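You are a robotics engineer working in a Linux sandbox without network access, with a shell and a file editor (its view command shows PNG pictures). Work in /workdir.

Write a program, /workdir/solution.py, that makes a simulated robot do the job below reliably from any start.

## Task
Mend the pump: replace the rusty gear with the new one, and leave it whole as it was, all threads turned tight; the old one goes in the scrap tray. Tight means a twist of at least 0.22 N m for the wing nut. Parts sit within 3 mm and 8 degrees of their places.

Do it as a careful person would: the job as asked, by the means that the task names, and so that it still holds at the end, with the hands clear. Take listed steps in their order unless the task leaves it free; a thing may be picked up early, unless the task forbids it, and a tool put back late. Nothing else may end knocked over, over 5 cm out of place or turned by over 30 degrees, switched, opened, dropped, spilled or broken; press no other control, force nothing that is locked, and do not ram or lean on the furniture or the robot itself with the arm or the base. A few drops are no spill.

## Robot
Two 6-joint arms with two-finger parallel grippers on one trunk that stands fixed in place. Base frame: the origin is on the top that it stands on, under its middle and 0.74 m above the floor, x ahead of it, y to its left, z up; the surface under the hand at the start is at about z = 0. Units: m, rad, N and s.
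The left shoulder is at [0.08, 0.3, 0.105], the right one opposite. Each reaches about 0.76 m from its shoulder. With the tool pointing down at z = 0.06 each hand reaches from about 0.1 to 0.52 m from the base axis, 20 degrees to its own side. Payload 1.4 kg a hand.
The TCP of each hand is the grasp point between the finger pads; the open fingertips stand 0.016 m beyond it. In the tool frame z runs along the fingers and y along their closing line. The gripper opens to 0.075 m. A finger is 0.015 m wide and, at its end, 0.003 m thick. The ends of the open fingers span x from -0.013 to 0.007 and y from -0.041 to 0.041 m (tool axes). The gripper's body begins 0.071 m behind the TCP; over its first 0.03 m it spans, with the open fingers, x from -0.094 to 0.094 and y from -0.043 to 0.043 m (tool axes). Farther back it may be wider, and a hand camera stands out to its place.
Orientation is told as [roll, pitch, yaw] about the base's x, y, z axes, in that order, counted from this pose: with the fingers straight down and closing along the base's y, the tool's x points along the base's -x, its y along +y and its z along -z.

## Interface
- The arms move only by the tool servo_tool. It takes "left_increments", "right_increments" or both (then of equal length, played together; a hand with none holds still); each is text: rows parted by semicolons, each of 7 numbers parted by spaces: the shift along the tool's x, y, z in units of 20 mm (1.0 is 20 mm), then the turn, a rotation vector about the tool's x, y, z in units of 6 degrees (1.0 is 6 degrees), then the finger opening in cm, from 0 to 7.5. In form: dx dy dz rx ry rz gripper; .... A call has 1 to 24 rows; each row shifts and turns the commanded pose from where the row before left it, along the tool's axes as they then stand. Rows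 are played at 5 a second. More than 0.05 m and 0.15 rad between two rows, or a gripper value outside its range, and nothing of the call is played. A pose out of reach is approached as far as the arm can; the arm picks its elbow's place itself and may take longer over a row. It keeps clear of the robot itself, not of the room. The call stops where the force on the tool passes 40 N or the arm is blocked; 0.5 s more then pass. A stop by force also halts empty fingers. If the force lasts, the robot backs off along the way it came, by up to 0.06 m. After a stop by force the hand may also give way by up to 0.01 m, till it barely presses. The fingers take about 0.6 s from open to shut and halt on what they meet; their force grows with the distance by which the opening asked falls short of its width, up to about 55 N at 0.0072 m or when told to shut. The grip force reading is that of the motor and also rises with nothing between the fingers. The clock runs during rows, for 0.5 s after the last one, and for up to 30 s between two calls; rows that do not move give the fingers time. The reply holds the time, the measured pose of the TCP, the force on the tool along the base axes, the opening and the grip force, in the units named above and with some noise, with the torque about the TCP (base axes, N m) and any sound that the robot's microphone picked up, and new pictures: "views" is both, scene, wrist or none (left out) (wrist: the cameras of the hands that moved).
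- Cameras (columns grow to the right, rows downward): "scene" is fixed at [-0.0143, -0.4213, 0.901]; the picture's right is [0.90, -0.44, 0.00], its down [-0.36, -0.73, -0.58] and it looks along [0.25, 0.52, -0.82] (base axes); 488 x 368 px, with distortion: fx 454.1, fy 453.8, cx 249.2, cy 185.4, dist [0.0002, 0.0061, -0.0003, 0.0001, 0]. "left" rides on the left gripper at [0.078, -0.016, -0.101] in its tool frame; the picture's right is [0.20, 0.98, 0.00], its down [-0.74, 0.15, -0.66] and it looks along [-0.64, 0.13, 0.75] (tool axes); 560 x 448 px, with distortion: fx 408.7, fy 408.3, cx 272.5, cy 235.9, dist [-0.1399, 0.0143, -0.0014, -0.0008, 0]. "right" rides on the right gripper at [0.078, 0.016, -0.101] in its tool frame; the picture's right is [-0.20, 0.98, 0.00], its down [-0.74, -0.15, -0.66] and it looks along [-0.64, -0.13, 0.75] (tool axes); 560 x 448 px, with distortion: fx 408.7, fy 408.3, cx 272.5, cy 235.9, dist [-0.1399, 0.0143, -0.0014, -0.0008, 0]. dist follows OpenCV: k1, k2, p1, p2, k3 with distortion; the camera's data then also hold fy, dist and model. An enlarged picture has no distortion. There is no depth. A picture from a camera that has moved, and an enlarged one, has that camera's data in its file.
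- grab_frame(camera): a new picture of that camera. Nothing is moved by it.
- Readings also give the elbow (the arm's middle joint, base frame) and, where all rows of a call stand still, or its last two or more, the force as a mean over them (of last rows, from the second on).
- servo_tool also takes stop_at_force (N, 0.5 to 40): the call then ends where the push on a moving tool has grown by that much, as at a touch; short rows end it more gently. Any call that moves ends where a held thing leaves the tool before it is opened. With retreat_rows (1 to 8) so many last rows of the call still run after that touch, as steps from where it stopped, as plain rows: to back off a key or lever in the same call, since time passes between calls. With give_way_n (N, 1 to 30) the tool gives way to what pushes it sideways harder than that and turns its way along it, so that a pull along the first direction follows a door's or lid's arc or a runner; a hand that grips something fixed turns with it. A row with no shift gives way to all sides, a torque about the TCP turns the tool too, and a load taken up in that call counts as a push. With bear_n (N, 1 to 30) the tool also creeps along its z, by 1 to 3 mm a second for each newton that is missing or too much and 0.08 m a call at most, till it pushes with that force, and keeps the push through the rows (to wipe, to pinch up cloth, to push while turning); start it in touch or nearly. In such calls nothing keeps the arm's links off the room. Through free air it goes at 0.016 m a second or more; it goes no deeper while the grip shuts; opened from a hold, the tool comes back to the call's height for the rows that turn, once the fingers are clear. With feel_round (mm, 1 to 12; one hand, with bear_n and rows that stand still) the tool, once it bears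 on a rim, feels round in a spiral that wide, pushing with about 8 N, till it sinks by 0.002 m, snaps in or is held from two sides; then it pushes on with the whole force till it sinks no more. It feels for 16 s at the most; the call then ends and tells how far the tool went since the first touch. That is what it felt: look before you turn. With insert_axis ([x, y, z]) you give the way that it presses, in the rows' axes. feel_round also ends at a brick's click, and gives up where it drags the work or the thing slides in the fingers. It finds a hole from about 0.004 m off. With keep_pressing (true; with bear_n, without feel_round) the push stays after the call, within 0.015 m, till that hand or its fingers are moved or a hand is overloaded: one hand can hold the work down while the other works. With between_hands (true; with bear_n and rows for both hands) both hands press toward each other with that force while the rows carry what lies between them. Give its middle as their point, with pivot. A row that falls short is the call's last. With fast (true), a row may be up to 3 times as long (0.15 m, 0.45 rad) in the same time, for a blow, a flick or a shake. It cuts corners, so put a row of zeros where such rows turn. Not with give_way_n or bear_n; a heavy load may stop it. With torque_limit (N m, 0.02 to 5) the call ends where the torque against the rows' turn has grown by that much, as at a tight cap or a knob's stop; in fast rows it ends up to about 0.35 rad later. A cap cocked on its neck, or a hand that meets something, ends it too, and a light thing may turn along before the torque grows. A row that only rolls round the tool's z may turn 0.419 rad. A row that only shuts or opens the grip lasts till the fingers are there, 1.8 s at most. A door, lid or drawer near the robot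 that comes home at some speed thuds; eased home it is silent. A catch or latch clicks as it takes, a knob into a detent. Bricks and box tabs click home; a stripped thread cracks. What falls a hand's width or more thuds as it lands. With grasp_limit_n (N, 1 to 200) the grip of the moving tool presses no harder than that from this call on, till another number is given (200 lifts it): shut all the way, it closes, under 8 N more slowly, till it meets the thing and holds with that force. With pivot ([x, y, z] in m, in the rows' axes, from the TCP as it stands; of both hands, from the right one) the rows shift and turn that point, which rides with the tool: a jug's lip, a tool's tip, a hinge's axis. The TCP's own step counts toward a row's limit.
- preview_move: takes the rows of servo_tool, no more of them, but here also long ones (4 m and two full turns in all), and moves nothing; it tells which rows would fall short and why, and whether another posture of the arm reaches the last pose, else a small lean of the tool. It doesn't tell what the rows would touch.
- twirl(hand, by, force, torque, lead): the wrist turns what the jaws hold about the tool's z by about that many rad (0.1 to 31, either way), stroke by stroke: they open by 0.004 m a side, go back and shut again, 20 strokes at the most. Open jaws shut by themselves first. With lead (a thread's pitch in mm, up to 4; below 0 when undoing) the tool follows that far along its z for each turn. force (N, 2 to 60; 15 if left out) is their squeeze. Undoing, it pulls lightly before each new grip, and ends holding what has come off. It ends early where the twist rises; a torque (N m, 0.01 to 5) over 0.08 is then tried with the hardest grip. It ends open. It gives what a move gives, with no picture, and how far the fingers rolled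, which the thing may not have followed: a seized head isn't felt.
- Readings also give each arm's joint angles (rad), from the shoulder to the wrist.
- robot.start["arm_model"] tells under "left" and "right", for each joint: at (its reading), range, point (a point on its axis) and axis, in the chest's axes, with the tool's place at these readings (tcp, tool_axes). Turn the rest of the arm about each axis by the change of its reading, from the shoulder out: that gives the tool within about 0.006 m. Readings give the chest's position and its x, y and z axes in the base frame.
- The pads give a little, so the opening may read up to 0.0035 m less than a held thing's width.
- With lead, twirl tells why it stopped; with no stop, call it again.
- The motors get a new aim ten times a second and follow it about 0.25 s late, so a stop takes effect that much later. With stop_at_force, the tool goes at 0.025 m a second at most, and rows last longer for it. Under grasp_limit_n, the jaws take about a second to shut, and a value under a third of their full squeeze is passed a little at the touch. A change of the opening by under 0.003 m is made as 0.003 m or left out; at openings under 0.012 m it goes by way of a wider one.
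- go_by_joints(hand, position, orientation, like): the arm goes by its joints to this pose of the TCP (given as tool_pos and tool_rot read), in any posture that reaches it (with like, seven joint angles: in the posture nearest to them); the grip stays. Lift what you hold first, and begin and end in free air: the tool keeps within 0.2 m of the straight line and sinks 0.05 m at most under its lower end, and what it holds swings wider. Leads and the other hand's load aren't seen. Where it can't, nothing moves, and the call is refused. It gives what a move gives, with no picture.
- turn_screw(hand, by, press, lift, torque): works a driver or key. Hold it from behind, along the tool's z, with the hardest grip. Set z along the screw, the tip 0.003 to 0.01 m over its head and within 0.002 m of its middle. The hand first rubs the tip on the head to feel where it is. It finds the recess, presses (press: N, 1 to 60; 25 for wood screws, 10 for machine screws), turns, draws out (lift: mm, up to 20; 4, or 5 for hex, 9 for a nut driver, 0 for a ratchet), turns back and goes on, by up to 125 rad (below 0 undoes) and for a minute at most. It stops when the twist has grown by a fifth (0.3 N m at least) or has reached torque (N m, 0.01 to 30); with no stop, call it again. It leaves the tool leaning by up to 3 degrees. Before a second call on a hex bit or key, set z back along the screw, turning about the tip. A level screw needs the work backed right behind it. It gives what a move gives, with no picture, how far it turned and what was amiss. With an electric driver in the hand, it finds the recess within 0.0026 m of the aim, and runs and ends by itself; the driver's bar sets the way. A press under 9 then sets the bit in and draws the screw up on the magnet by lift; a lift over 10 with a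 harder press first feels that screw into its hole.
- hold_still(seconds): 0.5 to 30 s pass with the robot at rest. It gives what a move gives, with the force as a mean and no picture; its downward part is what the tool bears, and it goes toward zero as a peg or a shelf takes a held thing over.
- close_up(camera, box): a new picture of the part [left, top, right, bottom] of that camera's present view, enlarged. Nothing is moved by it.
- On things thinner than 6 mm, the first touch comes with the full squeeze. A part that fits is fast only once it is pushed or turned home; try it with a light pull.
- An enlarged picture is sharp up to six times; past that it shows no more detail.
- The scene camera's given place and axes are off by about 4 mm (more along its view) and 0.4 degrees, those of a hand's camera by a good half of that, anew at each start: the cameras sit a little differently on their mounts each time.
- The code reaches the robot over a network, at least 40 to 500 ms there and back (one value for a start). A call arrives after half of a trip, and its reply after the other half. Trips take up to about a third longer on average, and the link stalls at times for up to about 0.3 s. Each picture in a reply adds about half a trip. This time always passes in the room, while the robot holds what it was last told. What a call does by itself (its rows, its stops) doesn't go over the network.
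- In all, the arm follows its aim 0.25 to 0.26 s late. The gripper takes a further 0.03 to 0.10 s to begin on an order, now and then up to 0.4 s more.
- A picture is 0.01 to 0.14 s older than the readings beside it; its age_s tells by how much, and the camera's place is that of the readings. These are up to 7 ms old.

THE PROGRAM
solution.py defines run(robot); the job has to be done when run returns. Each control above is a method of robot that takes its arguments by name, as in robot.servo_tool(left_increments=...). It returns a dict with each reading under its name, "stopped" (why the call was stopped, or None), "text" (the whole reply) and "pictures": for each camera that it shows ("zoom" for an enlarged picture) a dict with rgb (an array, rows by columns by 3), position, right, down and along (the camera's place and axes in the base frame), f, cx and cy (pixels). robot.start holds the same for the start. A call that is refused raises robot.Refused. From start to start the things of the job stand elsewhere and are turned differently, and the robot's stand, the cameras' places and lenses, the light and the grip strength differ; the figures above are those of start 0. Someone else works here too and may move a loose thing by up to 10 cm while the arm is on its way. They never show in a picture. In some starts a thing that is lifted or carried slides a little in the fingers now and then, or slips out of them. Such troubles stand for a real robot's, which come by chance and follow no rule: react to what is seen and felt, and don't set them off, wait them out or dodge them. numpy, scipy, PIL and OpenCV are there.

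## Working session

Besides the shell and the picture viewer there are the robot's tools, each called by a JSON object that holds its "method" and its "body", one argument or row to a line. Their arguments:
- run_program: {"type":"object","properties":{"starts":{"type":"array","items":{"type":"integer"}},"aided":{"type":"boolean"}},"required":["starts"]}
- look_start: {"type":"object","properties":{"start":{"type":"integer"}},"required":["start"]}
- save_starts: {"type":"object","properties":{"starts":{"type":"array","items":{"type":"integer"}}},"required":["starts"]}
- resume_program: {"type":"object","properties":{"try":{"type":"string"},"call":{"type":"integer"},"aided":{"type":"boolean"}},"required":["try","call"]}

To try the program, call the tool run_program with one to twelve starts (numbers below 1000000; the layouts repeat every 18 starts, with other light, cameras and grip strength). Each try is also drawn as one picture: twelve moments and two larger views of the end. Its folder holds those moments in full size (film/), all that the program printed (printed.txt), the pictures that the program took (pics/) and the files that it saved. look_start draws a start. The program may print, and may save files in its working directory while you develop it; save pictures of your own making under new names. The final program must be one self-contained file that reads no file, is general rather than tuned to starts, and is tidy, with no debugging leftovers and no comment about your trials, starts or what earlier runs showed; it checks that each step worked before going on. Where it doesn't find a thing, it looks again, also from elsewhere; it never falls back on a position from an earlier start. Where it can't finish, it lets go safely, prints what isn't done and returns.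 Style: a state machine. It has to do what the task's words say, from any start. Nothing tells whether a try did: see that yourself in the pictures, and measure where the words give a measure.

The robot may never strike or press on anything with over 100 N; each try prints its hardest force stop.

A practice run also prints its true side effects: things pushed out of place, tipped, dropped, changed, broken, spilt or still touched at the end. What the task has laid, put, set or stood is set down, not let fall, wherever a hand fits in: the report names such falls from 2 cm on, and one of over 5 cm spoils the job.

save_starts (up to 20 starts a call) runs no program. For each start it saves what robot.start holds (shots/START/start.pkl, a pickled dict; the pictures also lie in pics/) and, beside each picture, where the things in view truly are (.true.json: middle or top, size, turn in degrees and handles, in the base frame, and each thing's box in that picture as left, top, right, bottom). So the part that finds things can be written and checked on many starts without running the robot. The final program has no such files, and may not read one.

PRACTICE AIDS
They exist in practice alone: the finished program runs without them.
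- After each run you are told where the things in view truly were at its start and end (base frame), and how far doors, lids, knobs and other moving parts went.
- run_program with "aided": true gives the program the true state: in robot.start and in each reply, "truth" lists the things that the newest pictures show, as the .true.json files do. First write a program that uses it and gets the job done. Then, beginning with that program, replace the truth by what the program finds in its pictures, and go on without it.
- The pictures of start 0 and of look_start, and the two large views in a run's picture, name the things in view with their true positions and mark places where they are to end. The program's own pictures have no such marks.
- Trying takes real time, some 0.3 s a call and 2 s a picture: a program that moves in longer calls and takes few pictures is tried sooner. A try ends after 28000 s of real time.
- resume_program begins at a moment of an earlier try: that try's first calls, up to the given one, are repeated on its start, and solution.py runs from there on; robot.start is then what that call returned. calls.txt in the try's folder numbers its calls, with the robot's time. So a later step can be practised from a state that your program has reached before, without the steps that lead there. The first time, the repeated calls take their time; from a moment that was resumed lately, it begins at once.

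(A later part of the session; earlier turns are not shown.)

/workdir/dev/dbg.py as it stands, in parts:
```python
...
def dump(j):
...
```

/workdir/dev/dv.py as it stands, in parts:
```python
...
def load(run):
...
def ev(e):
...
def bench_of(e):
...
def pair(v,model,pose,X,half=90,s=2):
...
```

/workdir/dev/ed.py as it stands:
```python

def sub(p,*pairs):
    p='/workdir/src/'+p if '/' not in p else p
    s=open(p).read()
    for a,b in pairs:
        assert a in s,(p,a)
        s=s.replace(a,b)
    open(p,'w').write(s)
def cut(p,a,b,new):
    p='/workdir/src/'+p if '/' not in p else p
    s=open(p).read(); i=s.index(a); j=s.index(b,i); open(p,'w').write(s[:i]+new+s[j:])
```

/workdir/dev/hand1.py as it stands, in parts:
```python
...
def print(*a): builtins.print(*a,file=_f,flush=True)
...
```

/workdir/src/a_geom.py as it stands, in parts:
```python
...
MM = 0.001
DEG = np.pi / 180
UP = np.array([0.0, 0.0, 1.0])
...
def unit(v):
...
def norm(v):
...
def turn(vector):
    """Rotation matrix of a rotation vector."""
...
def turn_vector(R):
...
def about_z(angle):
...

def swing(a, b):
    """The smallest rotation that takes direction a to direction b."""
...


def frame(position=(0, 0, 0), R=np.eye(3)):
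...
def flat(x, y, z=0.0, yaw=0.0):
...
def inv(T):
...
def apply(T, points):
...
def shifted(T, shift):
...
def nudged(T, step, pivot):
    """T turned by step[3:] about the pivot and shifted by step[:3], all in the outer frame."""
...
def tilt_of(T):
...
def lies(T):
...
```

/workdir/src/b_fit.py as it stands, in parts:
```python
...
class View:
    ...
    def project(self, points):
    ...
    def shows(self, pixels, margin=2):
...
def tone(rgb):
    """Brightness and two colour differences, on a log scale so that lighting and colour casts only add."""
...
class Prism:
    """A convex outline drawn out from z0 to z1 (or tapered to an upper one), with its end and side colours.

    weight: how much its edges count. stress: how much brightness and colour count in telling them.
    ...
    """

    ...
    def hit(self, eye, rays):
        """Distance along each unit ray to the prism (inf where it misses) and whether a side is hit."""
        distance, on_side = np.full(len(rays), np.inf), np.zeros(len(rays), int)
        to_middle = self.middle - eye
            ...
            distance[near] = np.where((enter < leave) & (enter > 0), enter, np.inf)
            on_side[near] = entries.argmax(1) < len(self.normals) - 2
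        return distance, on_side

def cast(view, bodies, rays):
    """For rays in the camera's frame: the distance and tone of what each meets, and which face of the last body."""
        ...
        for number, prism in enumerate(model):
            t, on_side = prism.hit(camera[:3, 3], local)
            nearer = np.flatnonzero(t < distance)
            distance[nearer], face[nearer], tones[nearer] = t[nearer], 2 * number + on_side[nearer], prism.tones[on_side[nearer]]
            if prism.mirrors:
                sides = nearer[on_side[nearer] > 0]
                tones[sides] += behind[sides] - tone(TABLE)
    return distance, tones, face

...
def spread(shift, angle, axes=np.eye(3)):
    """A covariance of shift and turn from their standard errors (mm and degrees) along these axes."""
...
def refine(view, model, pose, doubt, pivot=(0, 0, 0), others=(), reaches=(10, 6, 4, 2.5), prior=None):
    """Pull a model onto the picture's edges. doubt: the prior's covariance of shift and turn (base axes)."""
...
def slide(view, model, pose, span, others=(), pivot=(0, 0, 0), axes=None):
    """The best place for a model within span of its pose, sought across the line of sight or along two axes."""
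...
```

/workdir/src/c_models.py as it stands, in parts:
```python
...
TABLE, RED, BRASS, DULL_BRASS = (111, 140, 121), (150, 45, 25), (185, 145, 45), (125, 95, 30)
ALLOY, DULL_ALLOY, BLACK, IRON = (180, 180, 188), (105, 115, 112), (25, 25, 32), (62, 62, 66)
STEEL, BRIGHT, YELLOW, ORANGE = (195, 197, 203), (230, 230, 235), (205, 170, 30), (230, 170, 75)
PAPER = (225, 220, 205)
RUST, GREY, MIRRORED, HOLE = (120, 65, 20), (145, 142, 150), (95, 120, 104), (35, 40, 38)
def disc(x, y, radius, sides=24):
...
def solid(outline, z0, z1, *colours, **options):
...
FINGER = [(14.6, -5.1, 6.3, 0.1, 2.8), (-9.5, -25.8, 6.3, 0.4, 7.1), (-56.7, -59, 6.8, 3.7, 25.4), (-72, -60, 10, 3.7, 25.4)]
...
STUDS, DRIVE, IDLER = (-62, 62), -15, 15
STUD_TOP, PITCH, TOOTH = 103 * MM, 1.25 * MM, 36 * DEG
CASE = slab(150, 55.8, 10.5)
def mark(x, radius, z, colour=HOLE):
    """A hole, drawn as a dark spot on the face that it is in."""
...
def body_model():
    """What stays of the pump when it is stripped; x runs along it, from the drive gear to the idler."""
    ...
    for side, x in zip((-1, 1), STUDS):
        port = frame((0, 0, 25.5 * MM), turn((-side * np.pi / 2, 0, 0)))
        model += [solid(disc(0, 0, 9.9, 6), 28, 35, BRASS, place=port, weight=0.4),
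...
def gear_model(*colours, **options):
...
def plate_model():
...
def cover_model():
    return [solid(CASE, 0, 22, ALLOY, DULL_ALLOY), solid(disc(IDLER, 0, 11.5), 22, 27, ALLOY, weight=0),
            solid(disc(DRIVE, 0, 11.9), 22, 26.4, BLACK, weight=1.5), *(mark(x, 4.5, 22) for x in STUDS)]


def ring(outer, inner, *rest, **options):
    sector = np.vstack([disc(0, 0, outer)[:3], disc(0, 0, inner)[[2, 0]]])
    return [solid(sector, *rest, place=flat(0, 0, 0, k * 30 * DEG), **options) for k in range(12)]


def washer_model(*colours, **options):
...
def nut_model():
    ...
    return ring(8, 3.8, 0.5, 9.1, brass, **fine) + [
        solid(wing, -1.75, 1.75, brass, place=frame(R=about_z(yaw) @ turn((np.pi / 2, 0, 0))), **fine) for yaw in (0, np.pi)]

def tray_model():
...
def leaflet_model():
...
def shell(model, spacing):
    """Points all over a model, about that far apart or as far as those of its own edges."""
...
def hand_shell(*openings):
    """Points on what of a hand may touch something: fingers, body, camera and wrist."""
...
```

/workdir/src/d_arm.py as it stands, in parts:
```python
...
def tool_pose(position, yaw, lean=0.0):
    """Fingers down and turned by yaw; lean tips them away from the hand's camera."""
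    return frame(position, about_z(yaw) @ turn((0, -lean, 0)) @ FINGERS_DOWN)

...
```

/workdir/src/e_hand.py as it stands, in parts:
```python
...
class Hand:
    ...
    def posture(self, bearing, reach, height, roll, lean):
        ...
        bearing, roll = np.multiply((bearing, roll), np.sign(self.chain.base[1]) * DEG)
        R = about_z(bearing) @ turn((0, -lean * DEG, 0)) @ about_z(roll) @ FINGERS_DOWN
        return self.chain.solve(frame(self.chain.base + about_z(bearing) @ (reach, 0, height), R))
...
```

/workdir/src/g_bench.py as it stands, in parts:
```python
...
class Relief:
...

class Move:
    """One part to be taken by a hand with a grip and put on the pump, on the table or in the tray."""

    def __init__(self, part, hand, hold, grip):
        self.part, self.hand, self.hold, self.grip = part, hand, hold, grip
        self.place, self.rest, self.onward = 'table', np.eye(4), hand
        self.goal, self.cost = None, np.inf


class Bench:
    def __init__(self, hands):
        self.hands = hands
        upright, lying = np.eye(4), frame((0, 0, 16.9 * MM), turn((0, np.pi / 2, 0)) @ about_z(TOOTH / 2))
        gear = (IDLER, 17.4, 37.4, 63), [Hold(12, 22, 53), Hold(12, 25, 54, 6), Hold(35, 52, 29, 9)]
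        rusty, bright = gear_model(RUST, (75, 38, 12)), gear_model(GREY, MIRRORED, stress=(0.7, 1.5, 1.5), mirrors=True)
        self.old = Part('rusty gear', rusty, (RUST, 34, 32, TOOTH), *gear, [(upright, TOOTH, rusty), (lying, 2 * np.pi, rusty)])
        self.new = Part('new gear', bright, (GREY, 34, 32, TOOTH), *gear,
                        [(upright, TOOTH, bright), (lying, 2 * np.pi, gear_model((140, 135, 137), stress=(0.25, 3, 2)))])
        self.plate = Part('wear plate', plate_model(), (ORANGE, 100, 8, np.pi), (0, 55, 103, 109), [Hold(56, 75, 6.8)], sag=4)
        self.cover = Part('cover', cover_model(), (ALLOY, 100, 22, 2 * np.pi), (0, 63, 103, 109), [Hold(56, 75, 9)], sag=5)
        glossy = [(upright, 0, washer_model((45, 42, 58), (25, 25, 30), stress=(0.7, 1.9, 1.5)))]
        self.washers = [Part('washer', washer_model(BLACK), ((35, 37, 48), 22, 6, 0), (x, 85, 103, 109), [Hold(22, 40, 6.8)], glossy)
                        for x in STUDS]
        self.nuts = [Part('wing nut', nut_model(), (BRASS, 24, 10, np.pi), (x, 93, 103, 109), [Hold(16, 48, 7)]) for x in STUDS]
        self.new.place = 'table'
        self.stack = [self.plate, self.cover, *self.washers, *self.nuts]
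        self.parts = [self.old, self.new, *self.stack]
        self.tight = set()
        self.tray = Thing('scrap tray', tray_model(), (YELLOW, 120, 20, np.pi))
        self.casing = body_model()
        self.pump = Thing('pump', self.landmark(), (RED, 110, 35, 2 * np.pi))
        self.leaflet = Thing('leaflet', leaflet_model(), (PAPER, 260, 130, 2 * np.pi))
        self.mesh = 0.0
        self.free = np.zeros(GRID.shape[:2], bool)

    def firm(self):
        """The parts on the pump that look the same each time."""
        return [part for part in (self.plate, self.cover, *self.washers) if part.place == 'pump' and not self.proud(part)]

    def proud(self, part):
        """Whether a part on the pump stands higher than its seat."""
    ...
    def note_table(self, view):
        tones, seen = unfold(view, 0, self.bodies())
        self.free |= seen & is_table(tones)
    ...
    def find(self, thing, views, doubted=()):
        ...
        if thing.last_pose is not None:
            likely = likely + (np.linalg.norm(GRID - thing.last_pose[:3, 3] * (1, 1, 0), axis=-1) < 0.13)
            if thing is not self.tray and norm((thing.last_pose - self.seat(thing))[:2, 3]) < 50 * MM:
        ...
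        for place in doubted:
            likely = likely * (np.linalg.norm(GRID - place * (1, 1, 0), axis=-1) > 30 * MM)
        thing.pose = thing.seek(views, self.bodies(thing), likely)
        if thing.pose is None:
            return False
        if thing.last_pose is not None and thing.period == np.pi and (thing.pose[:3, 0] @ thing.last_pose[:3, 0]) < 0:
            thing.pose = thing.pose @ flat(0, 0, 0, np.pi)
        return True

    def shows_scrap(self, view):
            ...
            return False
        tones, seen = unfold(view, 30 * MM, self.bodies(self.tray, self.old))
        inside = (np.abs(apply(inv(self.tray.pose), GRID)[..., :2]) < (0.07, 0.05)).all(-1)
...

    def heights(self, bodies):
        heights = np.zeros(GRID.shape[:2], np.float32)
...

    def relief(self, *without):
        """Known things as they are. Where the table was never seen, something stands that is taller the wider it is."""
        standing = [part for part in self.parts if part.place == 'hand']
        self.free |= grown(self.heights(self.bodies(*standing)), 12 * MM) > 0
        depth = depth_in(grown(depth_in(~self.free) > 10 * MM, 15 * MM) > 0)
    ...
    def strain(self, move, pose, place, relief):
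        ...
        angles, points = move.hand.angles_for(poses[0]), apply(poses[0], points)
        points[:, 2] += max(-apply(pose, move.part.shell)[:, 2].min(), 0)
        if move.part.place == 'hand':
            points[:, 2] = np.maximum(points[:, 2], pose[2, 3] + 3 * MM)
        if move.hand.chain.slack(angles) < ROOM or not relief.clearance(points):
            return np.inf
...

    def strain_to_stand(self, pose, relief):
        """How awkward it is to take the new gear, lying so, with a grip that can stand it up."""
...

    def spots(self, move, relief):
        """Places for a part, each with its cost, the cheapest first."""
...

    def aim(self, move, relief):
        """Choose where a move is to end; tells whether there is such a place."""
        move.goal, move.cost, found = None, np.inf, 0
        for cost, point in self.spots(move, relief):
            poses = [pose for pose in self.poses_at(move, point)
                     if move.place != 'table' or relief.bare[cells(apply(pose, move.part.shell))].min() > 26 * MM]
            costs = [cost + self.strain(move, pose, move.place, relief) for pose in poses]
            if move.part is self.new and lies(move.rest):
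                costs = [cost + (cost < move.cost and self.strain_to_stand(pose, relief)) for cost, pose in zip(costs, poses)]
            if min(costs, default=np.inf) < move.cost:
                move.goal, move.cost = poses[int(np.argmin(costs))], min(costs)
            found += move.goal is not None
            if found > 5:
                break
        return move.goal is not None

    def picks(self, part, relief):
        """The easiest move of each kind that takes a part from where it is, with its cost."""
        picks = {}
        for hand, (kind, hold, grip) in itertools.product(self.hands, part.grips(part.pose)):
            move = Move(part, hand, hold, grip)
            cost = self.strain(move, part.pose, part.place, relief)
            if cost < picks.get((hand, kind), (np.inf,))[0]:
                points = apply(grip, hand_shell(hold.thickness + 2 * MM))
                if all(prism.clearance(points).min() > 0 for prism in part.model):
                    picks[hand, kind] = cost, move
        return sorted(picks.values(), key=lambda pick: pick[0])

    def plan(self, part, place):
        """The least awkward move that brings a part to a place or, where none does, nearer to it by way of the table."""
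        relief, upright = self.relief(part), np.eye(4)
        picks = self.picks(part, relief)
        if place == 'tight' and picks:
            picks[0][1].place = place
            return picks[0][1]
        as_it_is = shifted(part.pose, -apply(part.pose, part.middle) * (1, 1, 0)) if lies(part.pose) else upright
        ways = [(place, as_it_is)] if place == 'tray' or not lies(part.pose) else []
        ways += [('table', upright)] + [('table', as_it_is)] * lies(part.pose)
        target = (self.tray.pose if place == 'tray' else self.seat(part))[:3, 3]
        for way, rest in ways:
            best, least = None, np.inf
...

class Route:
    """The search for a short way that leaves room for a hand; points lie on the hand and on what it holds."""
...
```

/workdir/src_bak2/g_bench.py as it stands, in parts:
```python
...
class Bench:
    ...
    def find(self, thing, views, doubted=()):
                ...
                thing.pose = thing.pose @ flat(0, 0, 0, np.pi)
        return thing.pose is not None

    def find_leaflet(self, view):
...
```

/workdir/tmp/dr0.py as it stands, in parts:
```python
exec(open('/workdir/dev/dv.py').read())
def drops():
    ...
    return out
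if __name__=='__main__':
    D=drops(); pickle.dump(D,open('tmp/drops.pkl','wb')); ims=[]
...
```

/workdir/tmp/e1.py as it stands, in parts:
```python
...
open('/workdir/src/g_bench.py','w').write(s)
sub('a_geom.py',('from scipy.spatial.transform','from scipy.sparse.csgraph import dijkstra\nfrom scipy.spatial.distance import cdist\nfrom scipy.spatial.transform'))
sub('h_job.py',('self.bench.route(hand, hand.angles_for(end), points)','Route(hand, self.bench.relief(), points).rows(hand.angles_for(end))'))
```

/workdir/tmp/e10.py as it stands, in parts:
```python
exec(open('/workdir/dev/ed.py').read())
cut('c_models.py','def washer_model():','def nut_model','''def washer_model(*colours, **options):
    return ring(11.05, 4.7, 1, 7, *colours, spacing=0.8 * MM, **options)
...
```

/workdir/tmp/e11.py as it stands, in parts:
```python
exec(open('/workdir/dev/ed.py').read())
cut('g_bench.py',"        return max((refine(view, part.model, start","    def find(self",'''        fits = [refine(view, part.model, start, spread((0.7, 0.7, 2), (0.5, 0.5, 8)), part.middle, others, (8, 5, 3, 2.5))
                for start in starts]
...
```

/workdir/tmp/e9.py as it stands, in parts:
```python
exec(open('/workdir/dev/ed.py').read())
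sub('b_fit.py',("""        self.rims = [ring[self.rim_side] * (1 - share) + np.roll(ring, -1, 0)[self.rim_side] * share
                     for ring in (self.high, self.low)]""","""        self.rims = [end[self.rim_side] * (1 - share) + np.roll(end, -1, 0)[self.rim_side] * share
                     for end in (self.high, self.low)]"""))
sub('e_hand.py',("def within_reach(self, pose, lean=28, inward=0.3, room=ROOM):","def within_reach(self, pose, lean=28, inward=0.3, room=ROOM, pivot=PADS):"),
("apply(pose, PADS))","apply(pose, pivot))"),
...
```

View /workdir/tmp/a.png

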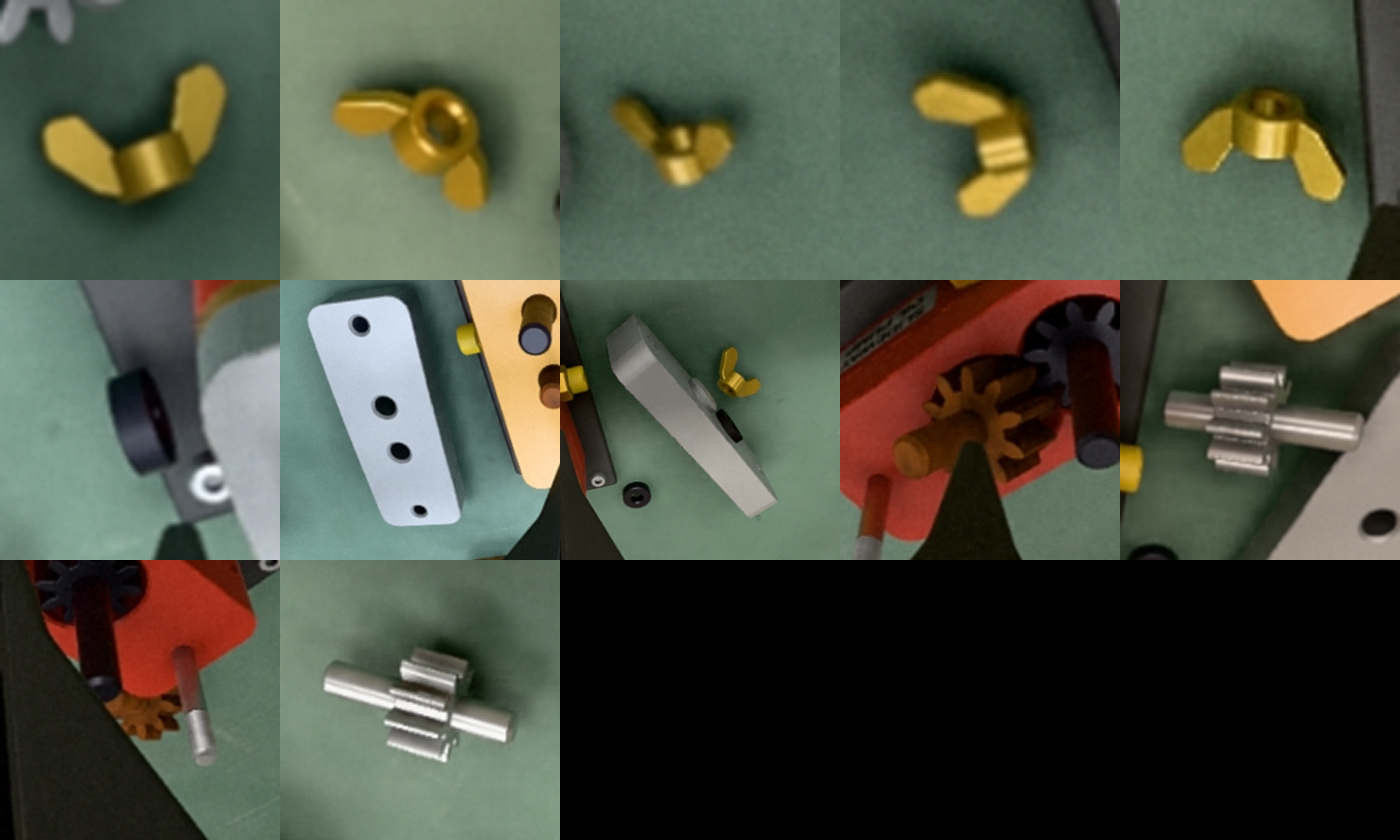

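```bash
cd /workdir && python3 - <<'EOF'
exec(open('dev/ed.py').read())
sub('b_fit.py',
('''    """A convex outline drawn out from z0 to z1 (or tapered to an upper one), with its end and side colours.
''','''    """A convex outline drawn out from z0 to z1 (or tapered to an upper one), with the colours of its top and sides.
'''),
('''"""Distance along each unit ray to the prism (inf where it misses) and whether a side is hit."""
        distance, on_side = np.full''','''"""Distance along each unit ray to the prism (inf where it misses) and the face that is hit."""
        distance, face = np.full'''),
('''            on_side[near] = entries.argmax(1) < len(self.normals) - 2
        return distance, on_side''','''            face[near] = entries.argmax(1)
        return distance, face'''),
('''            t, on_side = prism.hit(camera[:3, 3], local)
            nearer = np.flatnonzero(t < distance)
            distance[nearer], face[nearer], tones[nearer] = t[nearer], 2 * number + on_side[nearer], prism.tones[on_side[nearer]]
            if prism.mirrors:
                sides = nearer[on_side[nearer] > 0]
                tones[sides] += behind[sides] - tone(TABLE)
''','''            t, struck = prism.hit(camera[:3, 3], local)
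            nearer = np.flatnonzero(t < distance)
            if len(nearer):
                steep = (prism.normals @ pose[2, :3] < 0.75)[struck[nearer]].astype(int)
                distance[nearer], face[nearer], tones[nearer] = t[nearer], 2 * number + steep, prism.tones[steep]
                if prism.mirrors:
                    tones[nearer] += (behind[nearer] - tone(TABLE)) * steep[:, None]
'''))
sub('a_geom.py',('''def swing(a, b):''','''def about_x(angle):
    return turn((angle, 0, 0))


def about_y(angle):
    return turn((0, angle, 0))


def swing(a, b):'''))
sub('c_models.py',
('turn((-side * np.pi / 2, 0, 0))','about_x(-side * np.pi / 2)'),
('about_z(yaw) @ turn((np.pi / 2, 0, 0))','about_z(yaw) @ about_x(np.pi / 2)'),
('''    return [solid(CASE, 0, 22, ALLOY, DULL_ALLOY), solid(disc(IDLER, 0, 11.5), 22, 27, ALLOY, weight=0),
            solid(disc(DRIVE, 0, 11.9), 22, 26.4, BLACK, weight=1.5), *(mark(x, 4.5, 22) for x in STUDS)]
''','''    return [solid(CASE, 0, 22, ALLOY, DULL_ALLOY), solid(disc(IDLER, 0, 11.5), 22, 27, ALLOY, weight=0),
            solid(disc(DRIVE, 0, 11.9), 22, 26.4, BLACK, weight=1.5), *(mark(x, 4.5, 22) for x in STUDS)]


def tumbled_cover_model():
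    block = solid(CASE, 0, 22, ALLOY, (140, 140, 142), stress=(0.7, 1.6, 1.3))
    return [block, *cover_model()[1:], *(mark(x, 4.5, -0.1) for x in STUDS), *(mark(x, 6.2, -0.1) for x in (DRIVE, IDLER))]
'''))
sub('d_arm.py',('turn((0, -lean, 0))','about_y(-lean)'))
sub('e_hand.py',('turn((0, -lean * DEG, 0))','about_y(-lean * DEG)'))
EOF
cat > src/f_things.py <<'EOF'


# ---------------------------------------------------------------- finding things

CELL = 2.5 * MM
GRID = np.stack(np.meshgrid(np.arange(-0.2, 0.75, CELL), np.arange(-0.7, 0.7, CELL), [0.0], indexing='ij'), -1)[:, :, 0]


def cells(points):
    index = np.round((np.asarray(points)[..., :2] - GRID[0, 0, :2]) / CELL).astype(int)
    return np.clip(index[..., 0], 0, GRID.shape[0] - 1), np.clip(index[..., 1], 0, GRID.shape[1] - 1)


def near(point, radius):
    """Which cells lie within a radius of a point, seen from above."""
    return np.linalg.norm(GRID[..., :2] - point[:2], axis=-1) < radius


def grown(grid, margin):
    size = 2 * max(round(margin / CELL), 1) + 1
    return cv2.dilate(grid.astype(np.float32), cv2.getStructuringElement(cv2.MORPH_ELLIPSE, (size, size)))


def depth_in(mask):
    """How far each cell lies within a mask."""
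    return cv2.distanceTransform(mask.astype(np.uint8), cv2.DIST_L2, 5) * CELL


def heights_of(bodies):
    """How high these bodies stand over each cell."""
    heights, solids = np.zeros(GRID.shape[:2], np.float32), []
    for prism, pose in [(prism, pose) for model, pose in bodies for prism in model]:
        low, high = apply(pose, prism.low), apply(pose, prism.high)
        rings = np.linspace(low, high, int(norm((high - low).mean(0)[:2]) / (8 * MM)) + 2)
        solids += [np.vstack(pair) for pair in zip(rings, rings[1:])]
    for corners in sorted(solids, key=lambda corners: corners[:, 2].max()):
        outline = cv2.convexHull(np.stack(cells(corners)[::-1], -1).astype(np.int32))
        cv2.fillConvexPoly(heights, outline, float(corners[:, 2].max()))
    return heights


def is_table(tones):
    green, warm = np.moveaxis(tones[..., 1:] - tone(TABLE)[1:], -1, 0)
    return (green < 0.075) & (green > -0.2) & (np.abs(warm) < 0.13) & (green - warm < 0.085) & (tones[..., 0] > 3.9)


def unfold(view, heights, others):
    """The picture laid out over the cells at these heights, without its colour cast.

    Gives its tones, which cells it shows, and the tones of what is known to lie behind them.
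    """
    points = apply(inv(view.pose), GRID + np.multiply.outer(heights, UP))
    pixels, ranges = view.pixels(points), np.linalg.norm(points, axis=-1)
    seen, behind = view.shows(pixels) & (points[..., 2] > 0.6 * ranges), np.zeros(GRID.shape)
    distance, behind[seen], _ = cast(view, others, unit(points[seen]))
    seen[seen] = distance > ranges[seen]
    tones = view.sample(pixels, 0.8)
    sample = view.smoothed[0.8][::4, ::4].reshape(-1, 3)
    table = sample[(np.abs(sample[:, 1] - sample[:, 2] + 0.2) < 0.11) & (np.abs(sample[:, 2]) < 0.2) & (sample[:, 0] > 4.4)]
    return tones - (np.median(table, 0) - tone(TABLE) if len(table) > 200 else 0), seen, behind


class Thing:
    """Something to be found in pictures. Its pose is None while it is not known where it is.

    looks: its colour from above, the size and height of that patch in mm, and the turn after which it looks alike.
    tumbles: the turns that lead to other ways in which it can rest.
    """

    def __init__(self, name, model, looks, tumbles=()):
        colour, size, level, self.period = looks
        self.name, self.model, self.colour, self.size, self.level = name, model, tone(colour), size * MM, level * MM
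        self.shell = shell(model, 5 * MM)
        self.middle = (self.shell.min(0) + self.shell.max(0)) / 2
        self.rests = [np.eye(4), *map(self.standing, tumbles)]
        self.pose = self.last_pose = None

    def model_at(self, pose):
        return self.model

    def standing(self, R):
        """The pose in which, turned so, it touches the table with its middle over the origin."""
        return frame(-(R @ self.middle) * (1, 1, 0) - UP * (self.shell @ R[2]).min(), R)

    def rest_at(self, pose):
        """Which of its rests a pose is most like."""
        return int(np.argmax([rest[2, :3] @ pose[2, :3] for rest in self.rests]))

    def resting(self, pose, floor=0.0):
        """The pose like this one in which it rests on a level floor."""
        rest = self.rests[self.rest_at(pose)]
        level = frame(UP * (floor + rest[2, 3]), swing(pose[:3, :3] @ rest[2, :3], UP) @ pose[:3, :3])
        return shifted(level, (apply(pose, self.middle) - apply(level, self.middle)) * (1, 1, 0))

    def shown_by(self, fit):
        return fit.score > 0.34 and fit.evidence > 14 and fit.edges >= 25 + min(self.size / MM * 0.85, 102)

    def spot(self, view, pose, others, span, turns=(0.0,), doubt=spread((6, 6, 1.5), (0.8, 0.8, 8))):
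        """Fit it within span of this pose, and turned about the vertical by about one of the turns."""
        model, centre = self.model_at(pose), apply(pose, self.middle)
        tries = [slide(view, model, nudged(pose, np.r_[0, 0, 0, UP * angle], centre), span, others, self.middle, np.eye(3)[:2])
                 for angle in turns]
        fits = [refine(view, model, start, doubt, self.middle, others, (8, 5, 3, 2.5))
                for start, _ in sorted(tries, key=lambda found: -found[1])[:2]]
        return max(fits, key=lambda fit: fit.score + fit.holds + self.shown_by(fit))

    def leads(self, views, others, likely, most):
        """Views and places where its colour shows in a patch of its size, the most telling first."""
        leads, tolerance = [], np.abs(self.colour) * (0, 0.3, 0.3) + (0.7, 0.2, 0.2)
        ground = heights_of(others)
        for view in views:
            tones, seen, behind = unfold(view, ground + self.level, others)
            unlike, unexplained = ((((tones - other) / tolerance) ** 2).sum(-1) for other in (self.colour, behind))
            like = np.exp(-unlike) * seen * ~is_table(tones) * (unlike < unexplained)
            like = cv2.resize(like.astype(np.float32), None, fx=0.5, fy=0.5, interpolation=cv2.INTER_AREA)
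            close, wide = (cv2.GaussianBlur(like, (0, 0), share * self.size / CELL) for share in (0.15, 0.4))
            patches = cv2.resize(close - 2 * wide, seen.shape[::-1]) * likely
            for _ in range(most):
                peak = np.unravel_index(np.argmax(patches), patches.shape)
                leads.append((patches[peak], view, GRID[peak] + UP * ground[peak]))
                patches[near(GRID[peak], 0.8 * self.size)] = 0
        return [(view, place) for strength, view, place in sorted(leads, key=lambda lead: -lead[0])[:most] if strength > 0.01]

    def seek(self, views, others, likely=1.0, **options):
        """Its pose as these views show it, or None. The place that most edges speak for wins."""
        fits, best = [], None
        for view, place in self.leads(views, others, likely, 8):
            for rest in self.rests:
                pose = shifted(rest, place - apply(rest, self.middle) * (1, 1, 0))
                period = 2 * np.pi if lies(rest) else max(self.period, DEG)
                turns = np.arange(0, period - 1e-6, (18 if self.size < 30 * MM else 12) * DEG)
                fits.append(self.spot(view, pose, others, 0.3 * self.size + 8 * MM, turns, **options))
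            fits = list(filter(self.shown_by, fits))
            best = max(fits, key=lambda fit: fit.evidence + self.backing(fit, fits), default=None)
            if best and best.score > 0.42 and self.backing(best, fits) > 60:
                break
        return best and best.pose

    def backing(self, fit, fits):
        """The evidence of all those fits that agree with this one."""
        return sum(other.evidence for other in fits
                   if norm((other.pose - fit.pose)[:3, 3]) < 12 * MM and norm((other.pose - fit.pose)[:3, 2]) < 0.3)


class Hold:
    """A way to grip a part, in mm: its thickness between the pads, the opening to get at it, the point between the
    pads, and how far the fingertips go beyond that. The fingers close along the y of axes.

    sink: how far the fingers are pushed down before they shut, to catch what lies flat on the table.
    """

    def __init__(self, thickness, opening, point, depth=3.6, axes=np.eye(3), sink=0):
        self.thickness, self.opening, self.sink = thickness * MM, opening * MM, sink * MM
        self.place, self.touch = frame(np.multiply(point, MM), axes), np.array([0, 0, FINGER[0][0] - depth]) * MM
        self.shut = self.thickness - 7 * MM
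        self.tips = np.array([(x * MM, y * self.opening / 2, FINGER[0][0] * MM) for x in (-6, 6) for y in (-1, 1)])

    def grip(self, spin, lean):
        """The tool's pose in the part's frame."""
        return self.place @ tool_pose((0, 0, 0), spin, lean) @ frame(-self.touch)

    def squared(self, grip):
        """A grip as it is once the pads have centred the part and lie flat on it."""
        grip = inv(self.place) @ grip
        touch, closing = apply(grip, self.touch), unit(grip[:3, 1] * (1, 1, 0))
        return self.place @ nudged(grip, np.r_[-closing * (touch @ closing), turn_vector(swing(grip[:3, 1], closing))], touch)


class Part(Thing):
    """A part of the pump. Its place is 'pump' (on its seat), 'table' (loose anywhere), 'tray' or 'hand'.

    seat, in mm: x and z of its foot on the pump, the height at which it first meets the pump, and that at which it
    is clear of it. holds: the first is the one for fitting it. loose, lying: its model as it looks on the table,
    and tumbled. tip: how many degrees it may lean when it is stood up. sag: how far it pulls the arm down, in mm.
    """

    def __init__(self, name, model, looks, seat, holds, tumbles=(), loose=None, lying=None, tip=0, sag=0):
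        super().__init__(name, model, looks, tumbles)
        x, z, self.entry, self.clear = np.multiply(seat, MM)
        self.seat, self.holds, self.tip, self.sag = flat(x, 0, z), holds, tip * DEG, sag * MM
        self.loose, self.lying = loose or model, lying or loose or model
        self.round = self.period < 1
        self.spins = self.period > 0 and np.ptp(self.shell[:, 0]) < 50 * MM
        self.place = 'pump'

    def model_at(self, pose):
        return self.lying if lies(pose) else self.loose if self.place == 'table' else self.model

    def floor(self, pose, ground):
        """The height of the table or the tray under it; None if it is over something else."""
        highest = float(ground[cells(apply(pose, self.shell))].max())
        return highest if highest < 7 * MM else None

    def landed(self, view, pose, ground):
        """This pose moved along the line of sight till it touches the ground."""
        shifts = np.outer(np.arange(-20, 21) * MM, unit(apply(pose, self.middle) - view.pose[:3, 3]))
        points = apply(pose, self.shell) + shifts[:, None]
        free = np.flatnonzero((points[..., 2] > -grown(-ground, CELL)[cells(points)]).all(1))
        return shifted(pose, shifts[free[-1]]) if len(free) else pose

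    def spot(self, view, pose, others, span, turns=(0.0,)):
        """On a bare floor it rests level; on other things it may be propped up at any slant."""
        ground = heights_of(others)
        floor = self.floor(pose, ground)
        fit = super().spot(view, pose if floor is None else self.resting(pose, floor), others, span, turns)
        if self.floor(fit.pose, ground) is not None:
            return fit if floor is not None else super().spot(view, self.resting(fit.pose), others, span)
        model, centre = self.model_at(pose), apply(fit.pose, self.middle)
        tips = [np.zeros(3)] + [about_z(yaw * DEG) @ (25 * DEG, 0, 0) for yaw in range(0, 360, 60) if fit.score > 0.15]
        free = max((refine(view, model, nudged(fit.pose, np.r_[0, 0, 0, tip], centre), spread(6, 15), self.middle, others)
                    for tip in tips), key=lambda fit: fit.evidence)
        level, propped = (refine(view, model, self.landed(view, start.pose, ground), spread((3, 3, 1), (0.8, 0.8, 5)),
                                 self.middle, others, (4, 2.5)) for start in (fit, free))
        return max((level, 0.1), (propped, 0.06), (free, 0), key=lambda pair: pair[0].score + pair[1] + pair[0].holds)[0]

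    def grips(self, pose, holds):
        """Holds and grips that come from above and close along a fairly level line, each with its kind."""
        base = pose[2, :3] if lies(pose) else UP
        bottom = min((self.shell @ base).min(), 0)
        leans = (0, 10, -10, 20, -20, 28, -28, 34, -34, 41, -41, 48, -48, 55, -55) if lies(pose) else (0, 3, 6, 9, 12, 16, 20, 25, -5, -10)
        for hold in holds:
            up = base @ hold.place[:3, :3]
            spins = np.arange(0, 360, 15 if self.round and not lies(pose) else 180) * DEG
            for spin in spins + np.arctan2(up[1], up[0]) * (self.round and lies(pose)):
                ahead, aside, _ = up @ about_z(spin)
                for lean in leans if abs(aside) < 0.55 else ():
                    grip = hold.grip(spin, lean * DEG - np.arctan2(ahead, up[2]))
                    rise = max(bottom + 3.2 * MM - (apply(grip, hold.tips) @ base).min(), 0)
                    yield (hold, lean, (self.round and not lies(pose)) or spin), hold, shifted(grip, base * rise)
EOF
cat tmp/pl3.py
```

```text
exec(open('/workdir/tmp/pl.py').read().split("if __name__")[0])
N=[0]; _leg=Route.leg
def leg(s,a,b): N[0]+=1; return _leg(s,a,b)
Route.leg=leg
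def put(h,q): h.angles=q; h.aim=h.read=h.chain.forward(q)[0]
def go(B,h,pose,pts,name,out,stats):
    e=h.within_reach(pose); R=Route(h,B.relief(),pts); N[0]=0; t=time.process_time(); k0=R.kept(h.aimed); end=h.angles_for(e); way=R.rows(end)
    if way is None: out.append('NOWAY '+name)
    else:
        ks=''.join('012345'[np.searchsorted(Relief.MARGINS,R.kept(q),'right')] for q in way); stats.append((time.process_time()-t,len(way)))
        if '0' in ks or '1' in ks[3:-4] or len(ks)>70: out.append(name+':'+ks)
    put(h,end)
for k in [int(a) for a in sys.argv[1:]] or range(18):
    B,tt=layout(k); out=[]; stats=[]; t0=time.time()
    for h in B.hands: put(h,h.posture(*PARKED))
    for part,place in [(B.new,'pump')]*(k==2)+[(p,'table') for p in B.stack[::-1]]+[(B.old,'tray'),(B.new,'pump')]+[(p,'pump') for p in B.stack]:
        for n in range(4):
            m=B.plan(part,place); nm=part.name[:5]+'>'+place[:2]
            if m is None: out.append('!!!%s NONE'%part.name); break
            h=m.hand; o=[x for x in B.hands if x is not h][0]
            if norm(o.aimed-o.posture(*PARKED))>.15: go(B,o,o.pose_at(o.posture(*PARKED)),hand_shell(.05),'park',out,stats)
            for hh in [.03] if part.place=='pump' else [.085,.03]: go(B,h,shifted(part.pose@m.grip,UP*hh),hand_shell(round(m.hold.opening+.002,3)),nm+' app',out,stats)
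            put(h,h.angles_for(h.within_reach(B.way_out(m,part.pose,part.place)[-1]))); was=lies(part.pose); part.place='hand'
            pts=np.vstack([hand_shell(round(m.hold.thickness+.001,3)),apply(inv(m.grip),part.shell)])
            if not B.aim(m,B.relief(part)): out.append('!!!AIM '+nm); break
            go(B,h,B.way_out(m,m.goal,m.place)[-1],pts,nm+' carry',out,stats)
            part.pose,part.place=m.goal,m.place
            put(h,h.angles_for(h.within_reach(shifted(m.goal@m.grip,UP*.03))))
            if m.place!=place: out.append(nm+'*')
            if m.place==place or (was and not lies(part.pose)): break
    print(k,'%.0fs'%(time.time()-t0),'route %.0fs max %.1f rows %d'%(np.sum(stats,0)[0],np.max(stats,0)[0],np.sum(stats,0)[1]),' | '.join(out),flush=True)
```

```bash
cd /workdir && python3 - <<'EOF'
exec(open('dev/ed.py').read())
sub('f_things.py',
('''        ground = heights_of(others)
        floor = self.floor(pose, ground)
''','''        model, ground = self.model_at(pose), heights_of(others)
        if span < 12 * MM and unit(apply(pose, self.middle) - view.pose[:3, 3])[2] > -0.5:
            start, _ = slide(view, model, pose, span, others, self.middle)
            return refine(view, model, start, spread(2, (0.8, 0.8, 4)), self.middle, others, (8, 5, 3, 2.5))
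        floor = self.floor(pose, ground)
'''),
('''        model, centre = self.model_at(pose), apply(fit.pose, self.middle)
        tips =''','''        centre = apply(fit.pose, self.middle)
        tips ='''),
('''"""On a bare floor it rests level; on other things it may be propped up at any slant."""''',
 '''"""On a bare floor it rests level, on other things at any slant. A grazing look doesn't tell how far off it is."""'''))
cut('g_bench.py','class Move:','    def firm(self)','''class Move:
    """A part to be taken by a hand with a grip, and put at a place in a pose like rest, for the onward hand."""

    def __init__(self, part, hand, hold, grip, place='table', rest=np.eye(4)):
        self.part, self.hand, self.hold, self.grip = part, hand, hold, grip
        self.place, self.rest, self.onward = place, rest, hand
        self.goal, self.cost = None, np.inf

    def allows(self, rest):
        """Whether the hand comes from above and keeps off the table while it holds the part in this pose."""
        tool = rest @ self.grip
        return tool[2, 2] < -0.4 and abs(tool[2, 1]) < 0.4 and apply(tool, hand_shell(self.hold.opening))[:, 2].min() > 2.5 * MM

    def rightings(self, pose):
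        """Poses in which to let go of a part taken from this one so that it ends more upright, each with its cost."""
        part = self.part
        for number, rest in enumerate(part.rests[:max(part.rest_at(pose), 1)]):
            axis = unit(np.cross(UP, (rest @ self.grip)[:3, 2]))
            tips = np.arange(6 * DEG, part.tip + DEG, 6 * DEG) if lies(pose) and not number else []
            for tip, tipped in [(0, rest), *((tip, part.standing(turn(axis * tip))) for tip in tips)]:
                if self.allows(tipped):
                    yield 3 * tip + 4 * (number > 0), tipped
                    break


def gear(name, colour, model, lying=None):
    holds = [Hold(12, 22, (0, 0, 53)), Hold(12, 25, (0, 0, 54), 6), Hold(35, 52, (0, 0, 29), 9), Hold(35, 44, (0, 0, 29), 3)]
    tumbles = [about_y(tilt * DEG) @ about_z(TOOTH / 2) for tilt in (90, 114, 61)]
    return Part(name, model, (colour, 34, 32, TOOTH), (IDLER, 17.4, 37.4, 63), holds, tumbles, lying=lying)


def wear_plate():
    holds = [Hold(56, 75, (0, 0, 6.8)), *(Hold(56, 68, (x, 0, 6.8)) for x in (0, -25, 25, -50, 50))]
    return Part('wear plate', plate_model(), (ORANGE, 100, 8, np.pi), (0, 55, 103, 109), holds, sag=4)


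def cover():
    holds = [Hold(56, 75, (0, 0, 9)), Hold(56, 75, (0, 0, 11), 6), *(Hold(56, 68, (x, 0, 15)) for x in (0, -25, 25, -50, 50)),
             *(Hold(22, 44, (0, y, 11), 5, about_x(np.pi / 2)) for y in (-21, 21))]
    tumbles = [about(angle * DEG) for about in (about_y, about_x) for angle in (-90, 90)] + [about_x(np.pi)]
    return Part('cover', cover_model(), (ALLOY, 100, 22, 2 * np.pi), (0, 63, 103, 109), holds, tumbles,
                lying=tumbled_cover_model(), tip=6, sag=5)


def washer(x):
    holds = [Hold(22, 40, (0, 0, 6.8)), Hold(22, 30, (0, 0, 4), 4)]
    glossy = washer_model((45, 42, 58), (25, 25, 30), stress=(0.7, 1.9, 1.5))
    return Part('washer', washer_model(BLACK), ((35, 37, 48), 22, 6, 0), (x, 85, 103, 109), holds, [about_y(np.pi / 2)],
                loose=glossy, tip=42)


def wing_nut(x):
    holds = [Hold(16, 48, (0, 0, 7)), Hold(16, 26, (0, 0, 7)), Hold(38, 50, (0, 0, 15), 5, about_z(np.pi / 2), sink=4)]
    tumbles = [about_x(tilt * DEG) @ about_z(roll * DEG) for tilt, roll in ((90, -20), (90, 20), (118, 0))]
    return Part('wing nut', nut_model(), (BRASS, 24, 10, np.pi), (x, 93, 103, 109), holds, tumbles, tip=42)


class Bench:
    def __init__(self, hands):
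        self.hands = hands
        self.old = gear('rusty gear', RUST, gear_model(RUST, (75, 38, 12)))
        self.new = gear('new gear', GREY, gear_model(GREY, MIRRORED, stress=(0.7, 1.5, 1.5), mirrors=True),
                        gear_model((140, 135, 137), stress=(0.25, 3, 2)))
        self.plate, self.cover = wear_plate(), cover()
        self.washers, self.nuts = list(map(washer, STUDS)), list(map(wing_nut, STUDS))
        self.new.place = 'table'
        self.stack = [self.plate, self.cover, *self.washers, *self.nuts]
        self.parts = [self.old, self.new, *self.stack]
        self.tight = set()
        self.tray = Thing('scrap tray', tray_model(), (YELLOW, 120, 20, np.pi))
        self.casing = body_model()
        self.pump = Thing('pump', self.landmark(), (RED, 110, 35, 2 * np.pi))
        self.leaflet = Thing('leaflet', leaflet_model(), (PAPER, 260, 130, 2 * np.pi))
        self.mesh = 0.0
        self.free = np.zeros(GRID.shape[:2], bool)

''')
cut('g_bench.py','    def heights(self, bodies)','    def relief(self','''    def strays(self):
        """The loose parts that lie on other things, the highest first."""
        heights = {part: apply(part.pose, part.middle)[2] - apply(part.resting(part.pose), part.middle)[2] for part in self.parts
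                   if part.place == 'table' and part.floor(part.pose, heights_of(self.bodies(part))) is None}
        return [part for part in sorted(heights, key=heights.get, reverse=True) if heights[part] > 2.5 * MM]

''')
sub('g_bench.py',
('self.heights(','heights_of('),
('tones, seen = unfold(view, 0, self.bodies())','tones, seen, _ = unfold(view, 0, self.bodies())'),
('tones, seen = unfold(view, 30 * MM,','tones, seen, _ = unfold(view, 30 * MM,'),
('likely = likely + (np.linalg.norm(GRID - thing.last_pose[:3, 3] * (1, 1, 0), axis=-1) < 0.13)','likely = likely + near(thing.last_pose[:3, 3], 0.13)'),
('likely = likely * (np.linalg.norm(GRID - place * (1, 1, 0), axis=-1) > 30 * MM)','likely = likely * ~near(place, 30 * MM)'),
('''        if thing.pose is None:
            return False
        if thing.last_pose is not None and thing.period == np.pi and (thing.pose[:3, 0] @ thing.last_pose[:3, 0]) < 0:
            thing.pose = thing.pose @ flat(0, 0, 0, np.pi)
        return True
''','''        return thing.pose is not None
'''),
('''        if move.part.place == 'hand':
            points[:, 2] = np.maximum(points[:, 2], pose[2, 3] + 3 * MM)
''','''        if move.part.place == 'hand':
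            points[:, 2] += np.clip(bottom + 3 * MM - points[:, 2].min(), 0, 8 * MM)
'''),
('''        points[:, 2] += max(-apply(pose, move.part.shell)[:, 2].min(), 0)
''','''        bottom = apply(pose, move.part.shell)[:, 2].min()
        points[:, 2] += max(-bottom, 0)
'''))
cut('g_bench.py','    def strain_to_stand','    def spots(','''    def strain_to_right(self, moves, pose, relief):
        """How awkward it is to take a part, lying so, with the best of these moves that right it."""
        return min([9] + [cost + self.strain(move, pose, 'table', relief) for cost, move in moves])

''')
cut('g_bench.py','    def aim(self, move, relief)','class Route','''    def aim(self, move, relief):
        """Choose where a move is to end; tells whether there is such a place."""
        part, move.goal, move.cost, found, sequels = move.part, None, np.inf, 0, []
        if move.place == 'table' and part.rest_at(move.rest):
            moves = [Move(part, hand, hold, grip) for _, hold, grip in part.grips(move.rest, part.holds[1:4]) for hand in self.hands]
            sequels = [(cost, other) for other in moves if other.allows(move.rest) for cost, _ in other.rightings(move.rest)]
        for cost, point in self.spots(move, relief):
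            poses = [pose for pose in self.poses_at(move, point)
                     if move.place != 'table' or relief.bare[cells(apply(pose, part.shell))].min() > 26 * MM]
            costs = [cost + self.strain(move, pose, move.place, relief) for pose in poses]
            if sequels:
                costs = [cost + (cost < move.cost and self.strain_to_right(sequels, pose, relief)) for cost, pose in zip(costs, poses)]
            if min(costs, default=np.inf) < move.cost:
                move.goal, move.cost = poses[int(np.argmin(costs))], min(costs)
            found += move.goal is not None
            if found > 5:
                break
        return move.goal is not None

    def picks(self, part, holds, relief):
        """The easiest move of each kind that takes a part from where it is, with its cost."""
        picks = {}
        for hand, (kind, hold, grip) in itertools.product(self.hands, part.grips(part.pose, holds)):
            move = Move(part, hand, hold, grip)
            cost = self.strain(move, part.pose, part.place, relief) + 0.1 * holds.index(hold)
            if cost < picks.get((hand, kind), (np.inf,))[0]:
                points = apply(grip, hand_shell(hold.thickness + 2 * MM))
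                if all(prism.clearance(points).min() > 0 for prism in part.model):
                    picks[hand, kind] = cost, move
        return sorted(picks.values(), key=lambda pick: pick[0])

    def endings(self, pick, place):
        """Where and how a part that is taken so may be put on its way to a place, each with its cost."""
        part = pick.part
        as_it_is = part.standing(part.resting(part.pose)[:3, :3]) if lies(part.pose) else np.eye(4)
        if place == 'tray' or pick.hold is part.holds[0]:
            yield 0, place, as_it_is
        for cost, rest in pick.rightings(part.pose):
            yield 10 + cost, 'table', rest
        if lies(part.pose) and pick.allows(as_it_is):
            yield 21, 'table', as_it_is

    def plan(self, part, place):
        """The least awkward move that brings a part to a place or, where none does, nearer to it by way of the table."""
        relief, target = self.relief(part), (self.tray.pose if place == 'tray' else self.seat(part))[:3, 3]
        for holds in [part.holds[:1]] * (not lies(part.pose)) + [part.holds[1:]] * (part.place != 'pump'):
            options = [(cost + extra, Move(part, pick.hand, pick.hold, pick.grip, *ending))
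                       for cost, pick in self.picks(part, holds, relief) for extra, *ending in self.endings(pick, place)]
            best, least, patience = None, np.inf, 16
            for cost, move in sorted(options, key=lambda option: option[0]):
                if place == 'tight':
                    return move
                if move.place != place:
                    move.onward = min(self.hands, key=lambda hand: norm(target - hand.chain.base))
                if cost < least - 0.3 and self.aim(move, relief) and cost + move.cost < least:
                    best, least = move, cost + move.cost
                patience -= best is not None
                if patience < 0:
                    break
            if best:
                return best
        return None

    def make_room(self, part):
        """A move that takes another loose part out of the way of this one, if there is any."""
        outline = apply(part.pose, part.shell[::5])[:, :2]
        gaps = {other: cdist(outline, apply(other.pose, other.shell[::5])[:, :2]).min()
                for other in self.parts if other.place == 'table' and other is not part}
        for other in sorted(gaps, key=gaps.get):
            if gaps[other] < 22 * MM or (gaps[other] < 0.1 and self.picks(part, part.holds, self.relief(part, other))):
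                move = self.plan(other, 'table')
                if move:
                    return move
        return None


''')
EOF
cat > tmp/dr1.py <<'EOF'
exec(open('/workdir/dev/dv.py').read())
from multiprocessing import Pool
D=pickle.load(open('/workdir/tmp/drops.pkl','rb'))
def one(i):
    r,k,es=D[i]; B=bench_of(es[-1]); part=B.parts[k]; part.last_pose=es[0]['last']; part.pose=None; part.place='table'; vs=[ev(e) for e in es]
    B.free[:]=True; X,tilt,yaw=es[0]['drop']; vis=sum(bool(v.shows(v.project(X),12)) for v in vs); t=time.process_time()
    if not vis: return None
    ok=B.find(part,vs); t=time.process_time()-t
    if not ok: return i,'%d %s %s t%d vis%d NONE'%(i,r,part.name[:7],tilt,vis),None,False
    e=(apply(part.pose,part.middle)-X)*1e3; te=tilt_of(part.pose)/DEG; dt=min(abs(te-tilt),abs(180-te-tilt) if k in(2,4,5) else 999)
    return i,'%d %s %s t%d vis%d z%.0f: err %s tilt %.0f %s %.0fs'%(i,r,part.name[:7],tilt,vis,X[2]*1e3,np.round(e).astype(int),te,part.place[0],t),part.pose,norm(e)<5.5 and dt<8
if __name__=='__main__':
    ids=[i for i in range(len(D)) if len(sys.argv)<2 or str(D[i][1]) in sys.argv[1]]
    with Pool(2) as p: R=[x for x in p.map(one,ids,1) if x]
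    pickle.dump(R,open('/workdir/tmp/dr1.pkl','wb'))
    print('good',sum(x[3] for x in R),'of',len(R),'max time',max([int(x[1].split()[-1][:-1]) for x in R if x[2] is not None]))
    for x in sorted(R,key=lambda x:D[x[0]][1]):
        if not x[3]: print(x[1])
EOF
export OMP_NUM_THREADS=1 OPENBLAS_NUM_THREADS=1; time python3 tmp/dr1.py
```

```text
Still running in the background as job /tmp/bash_jobs.1000/274a1e51bafa (pid 6907).
```

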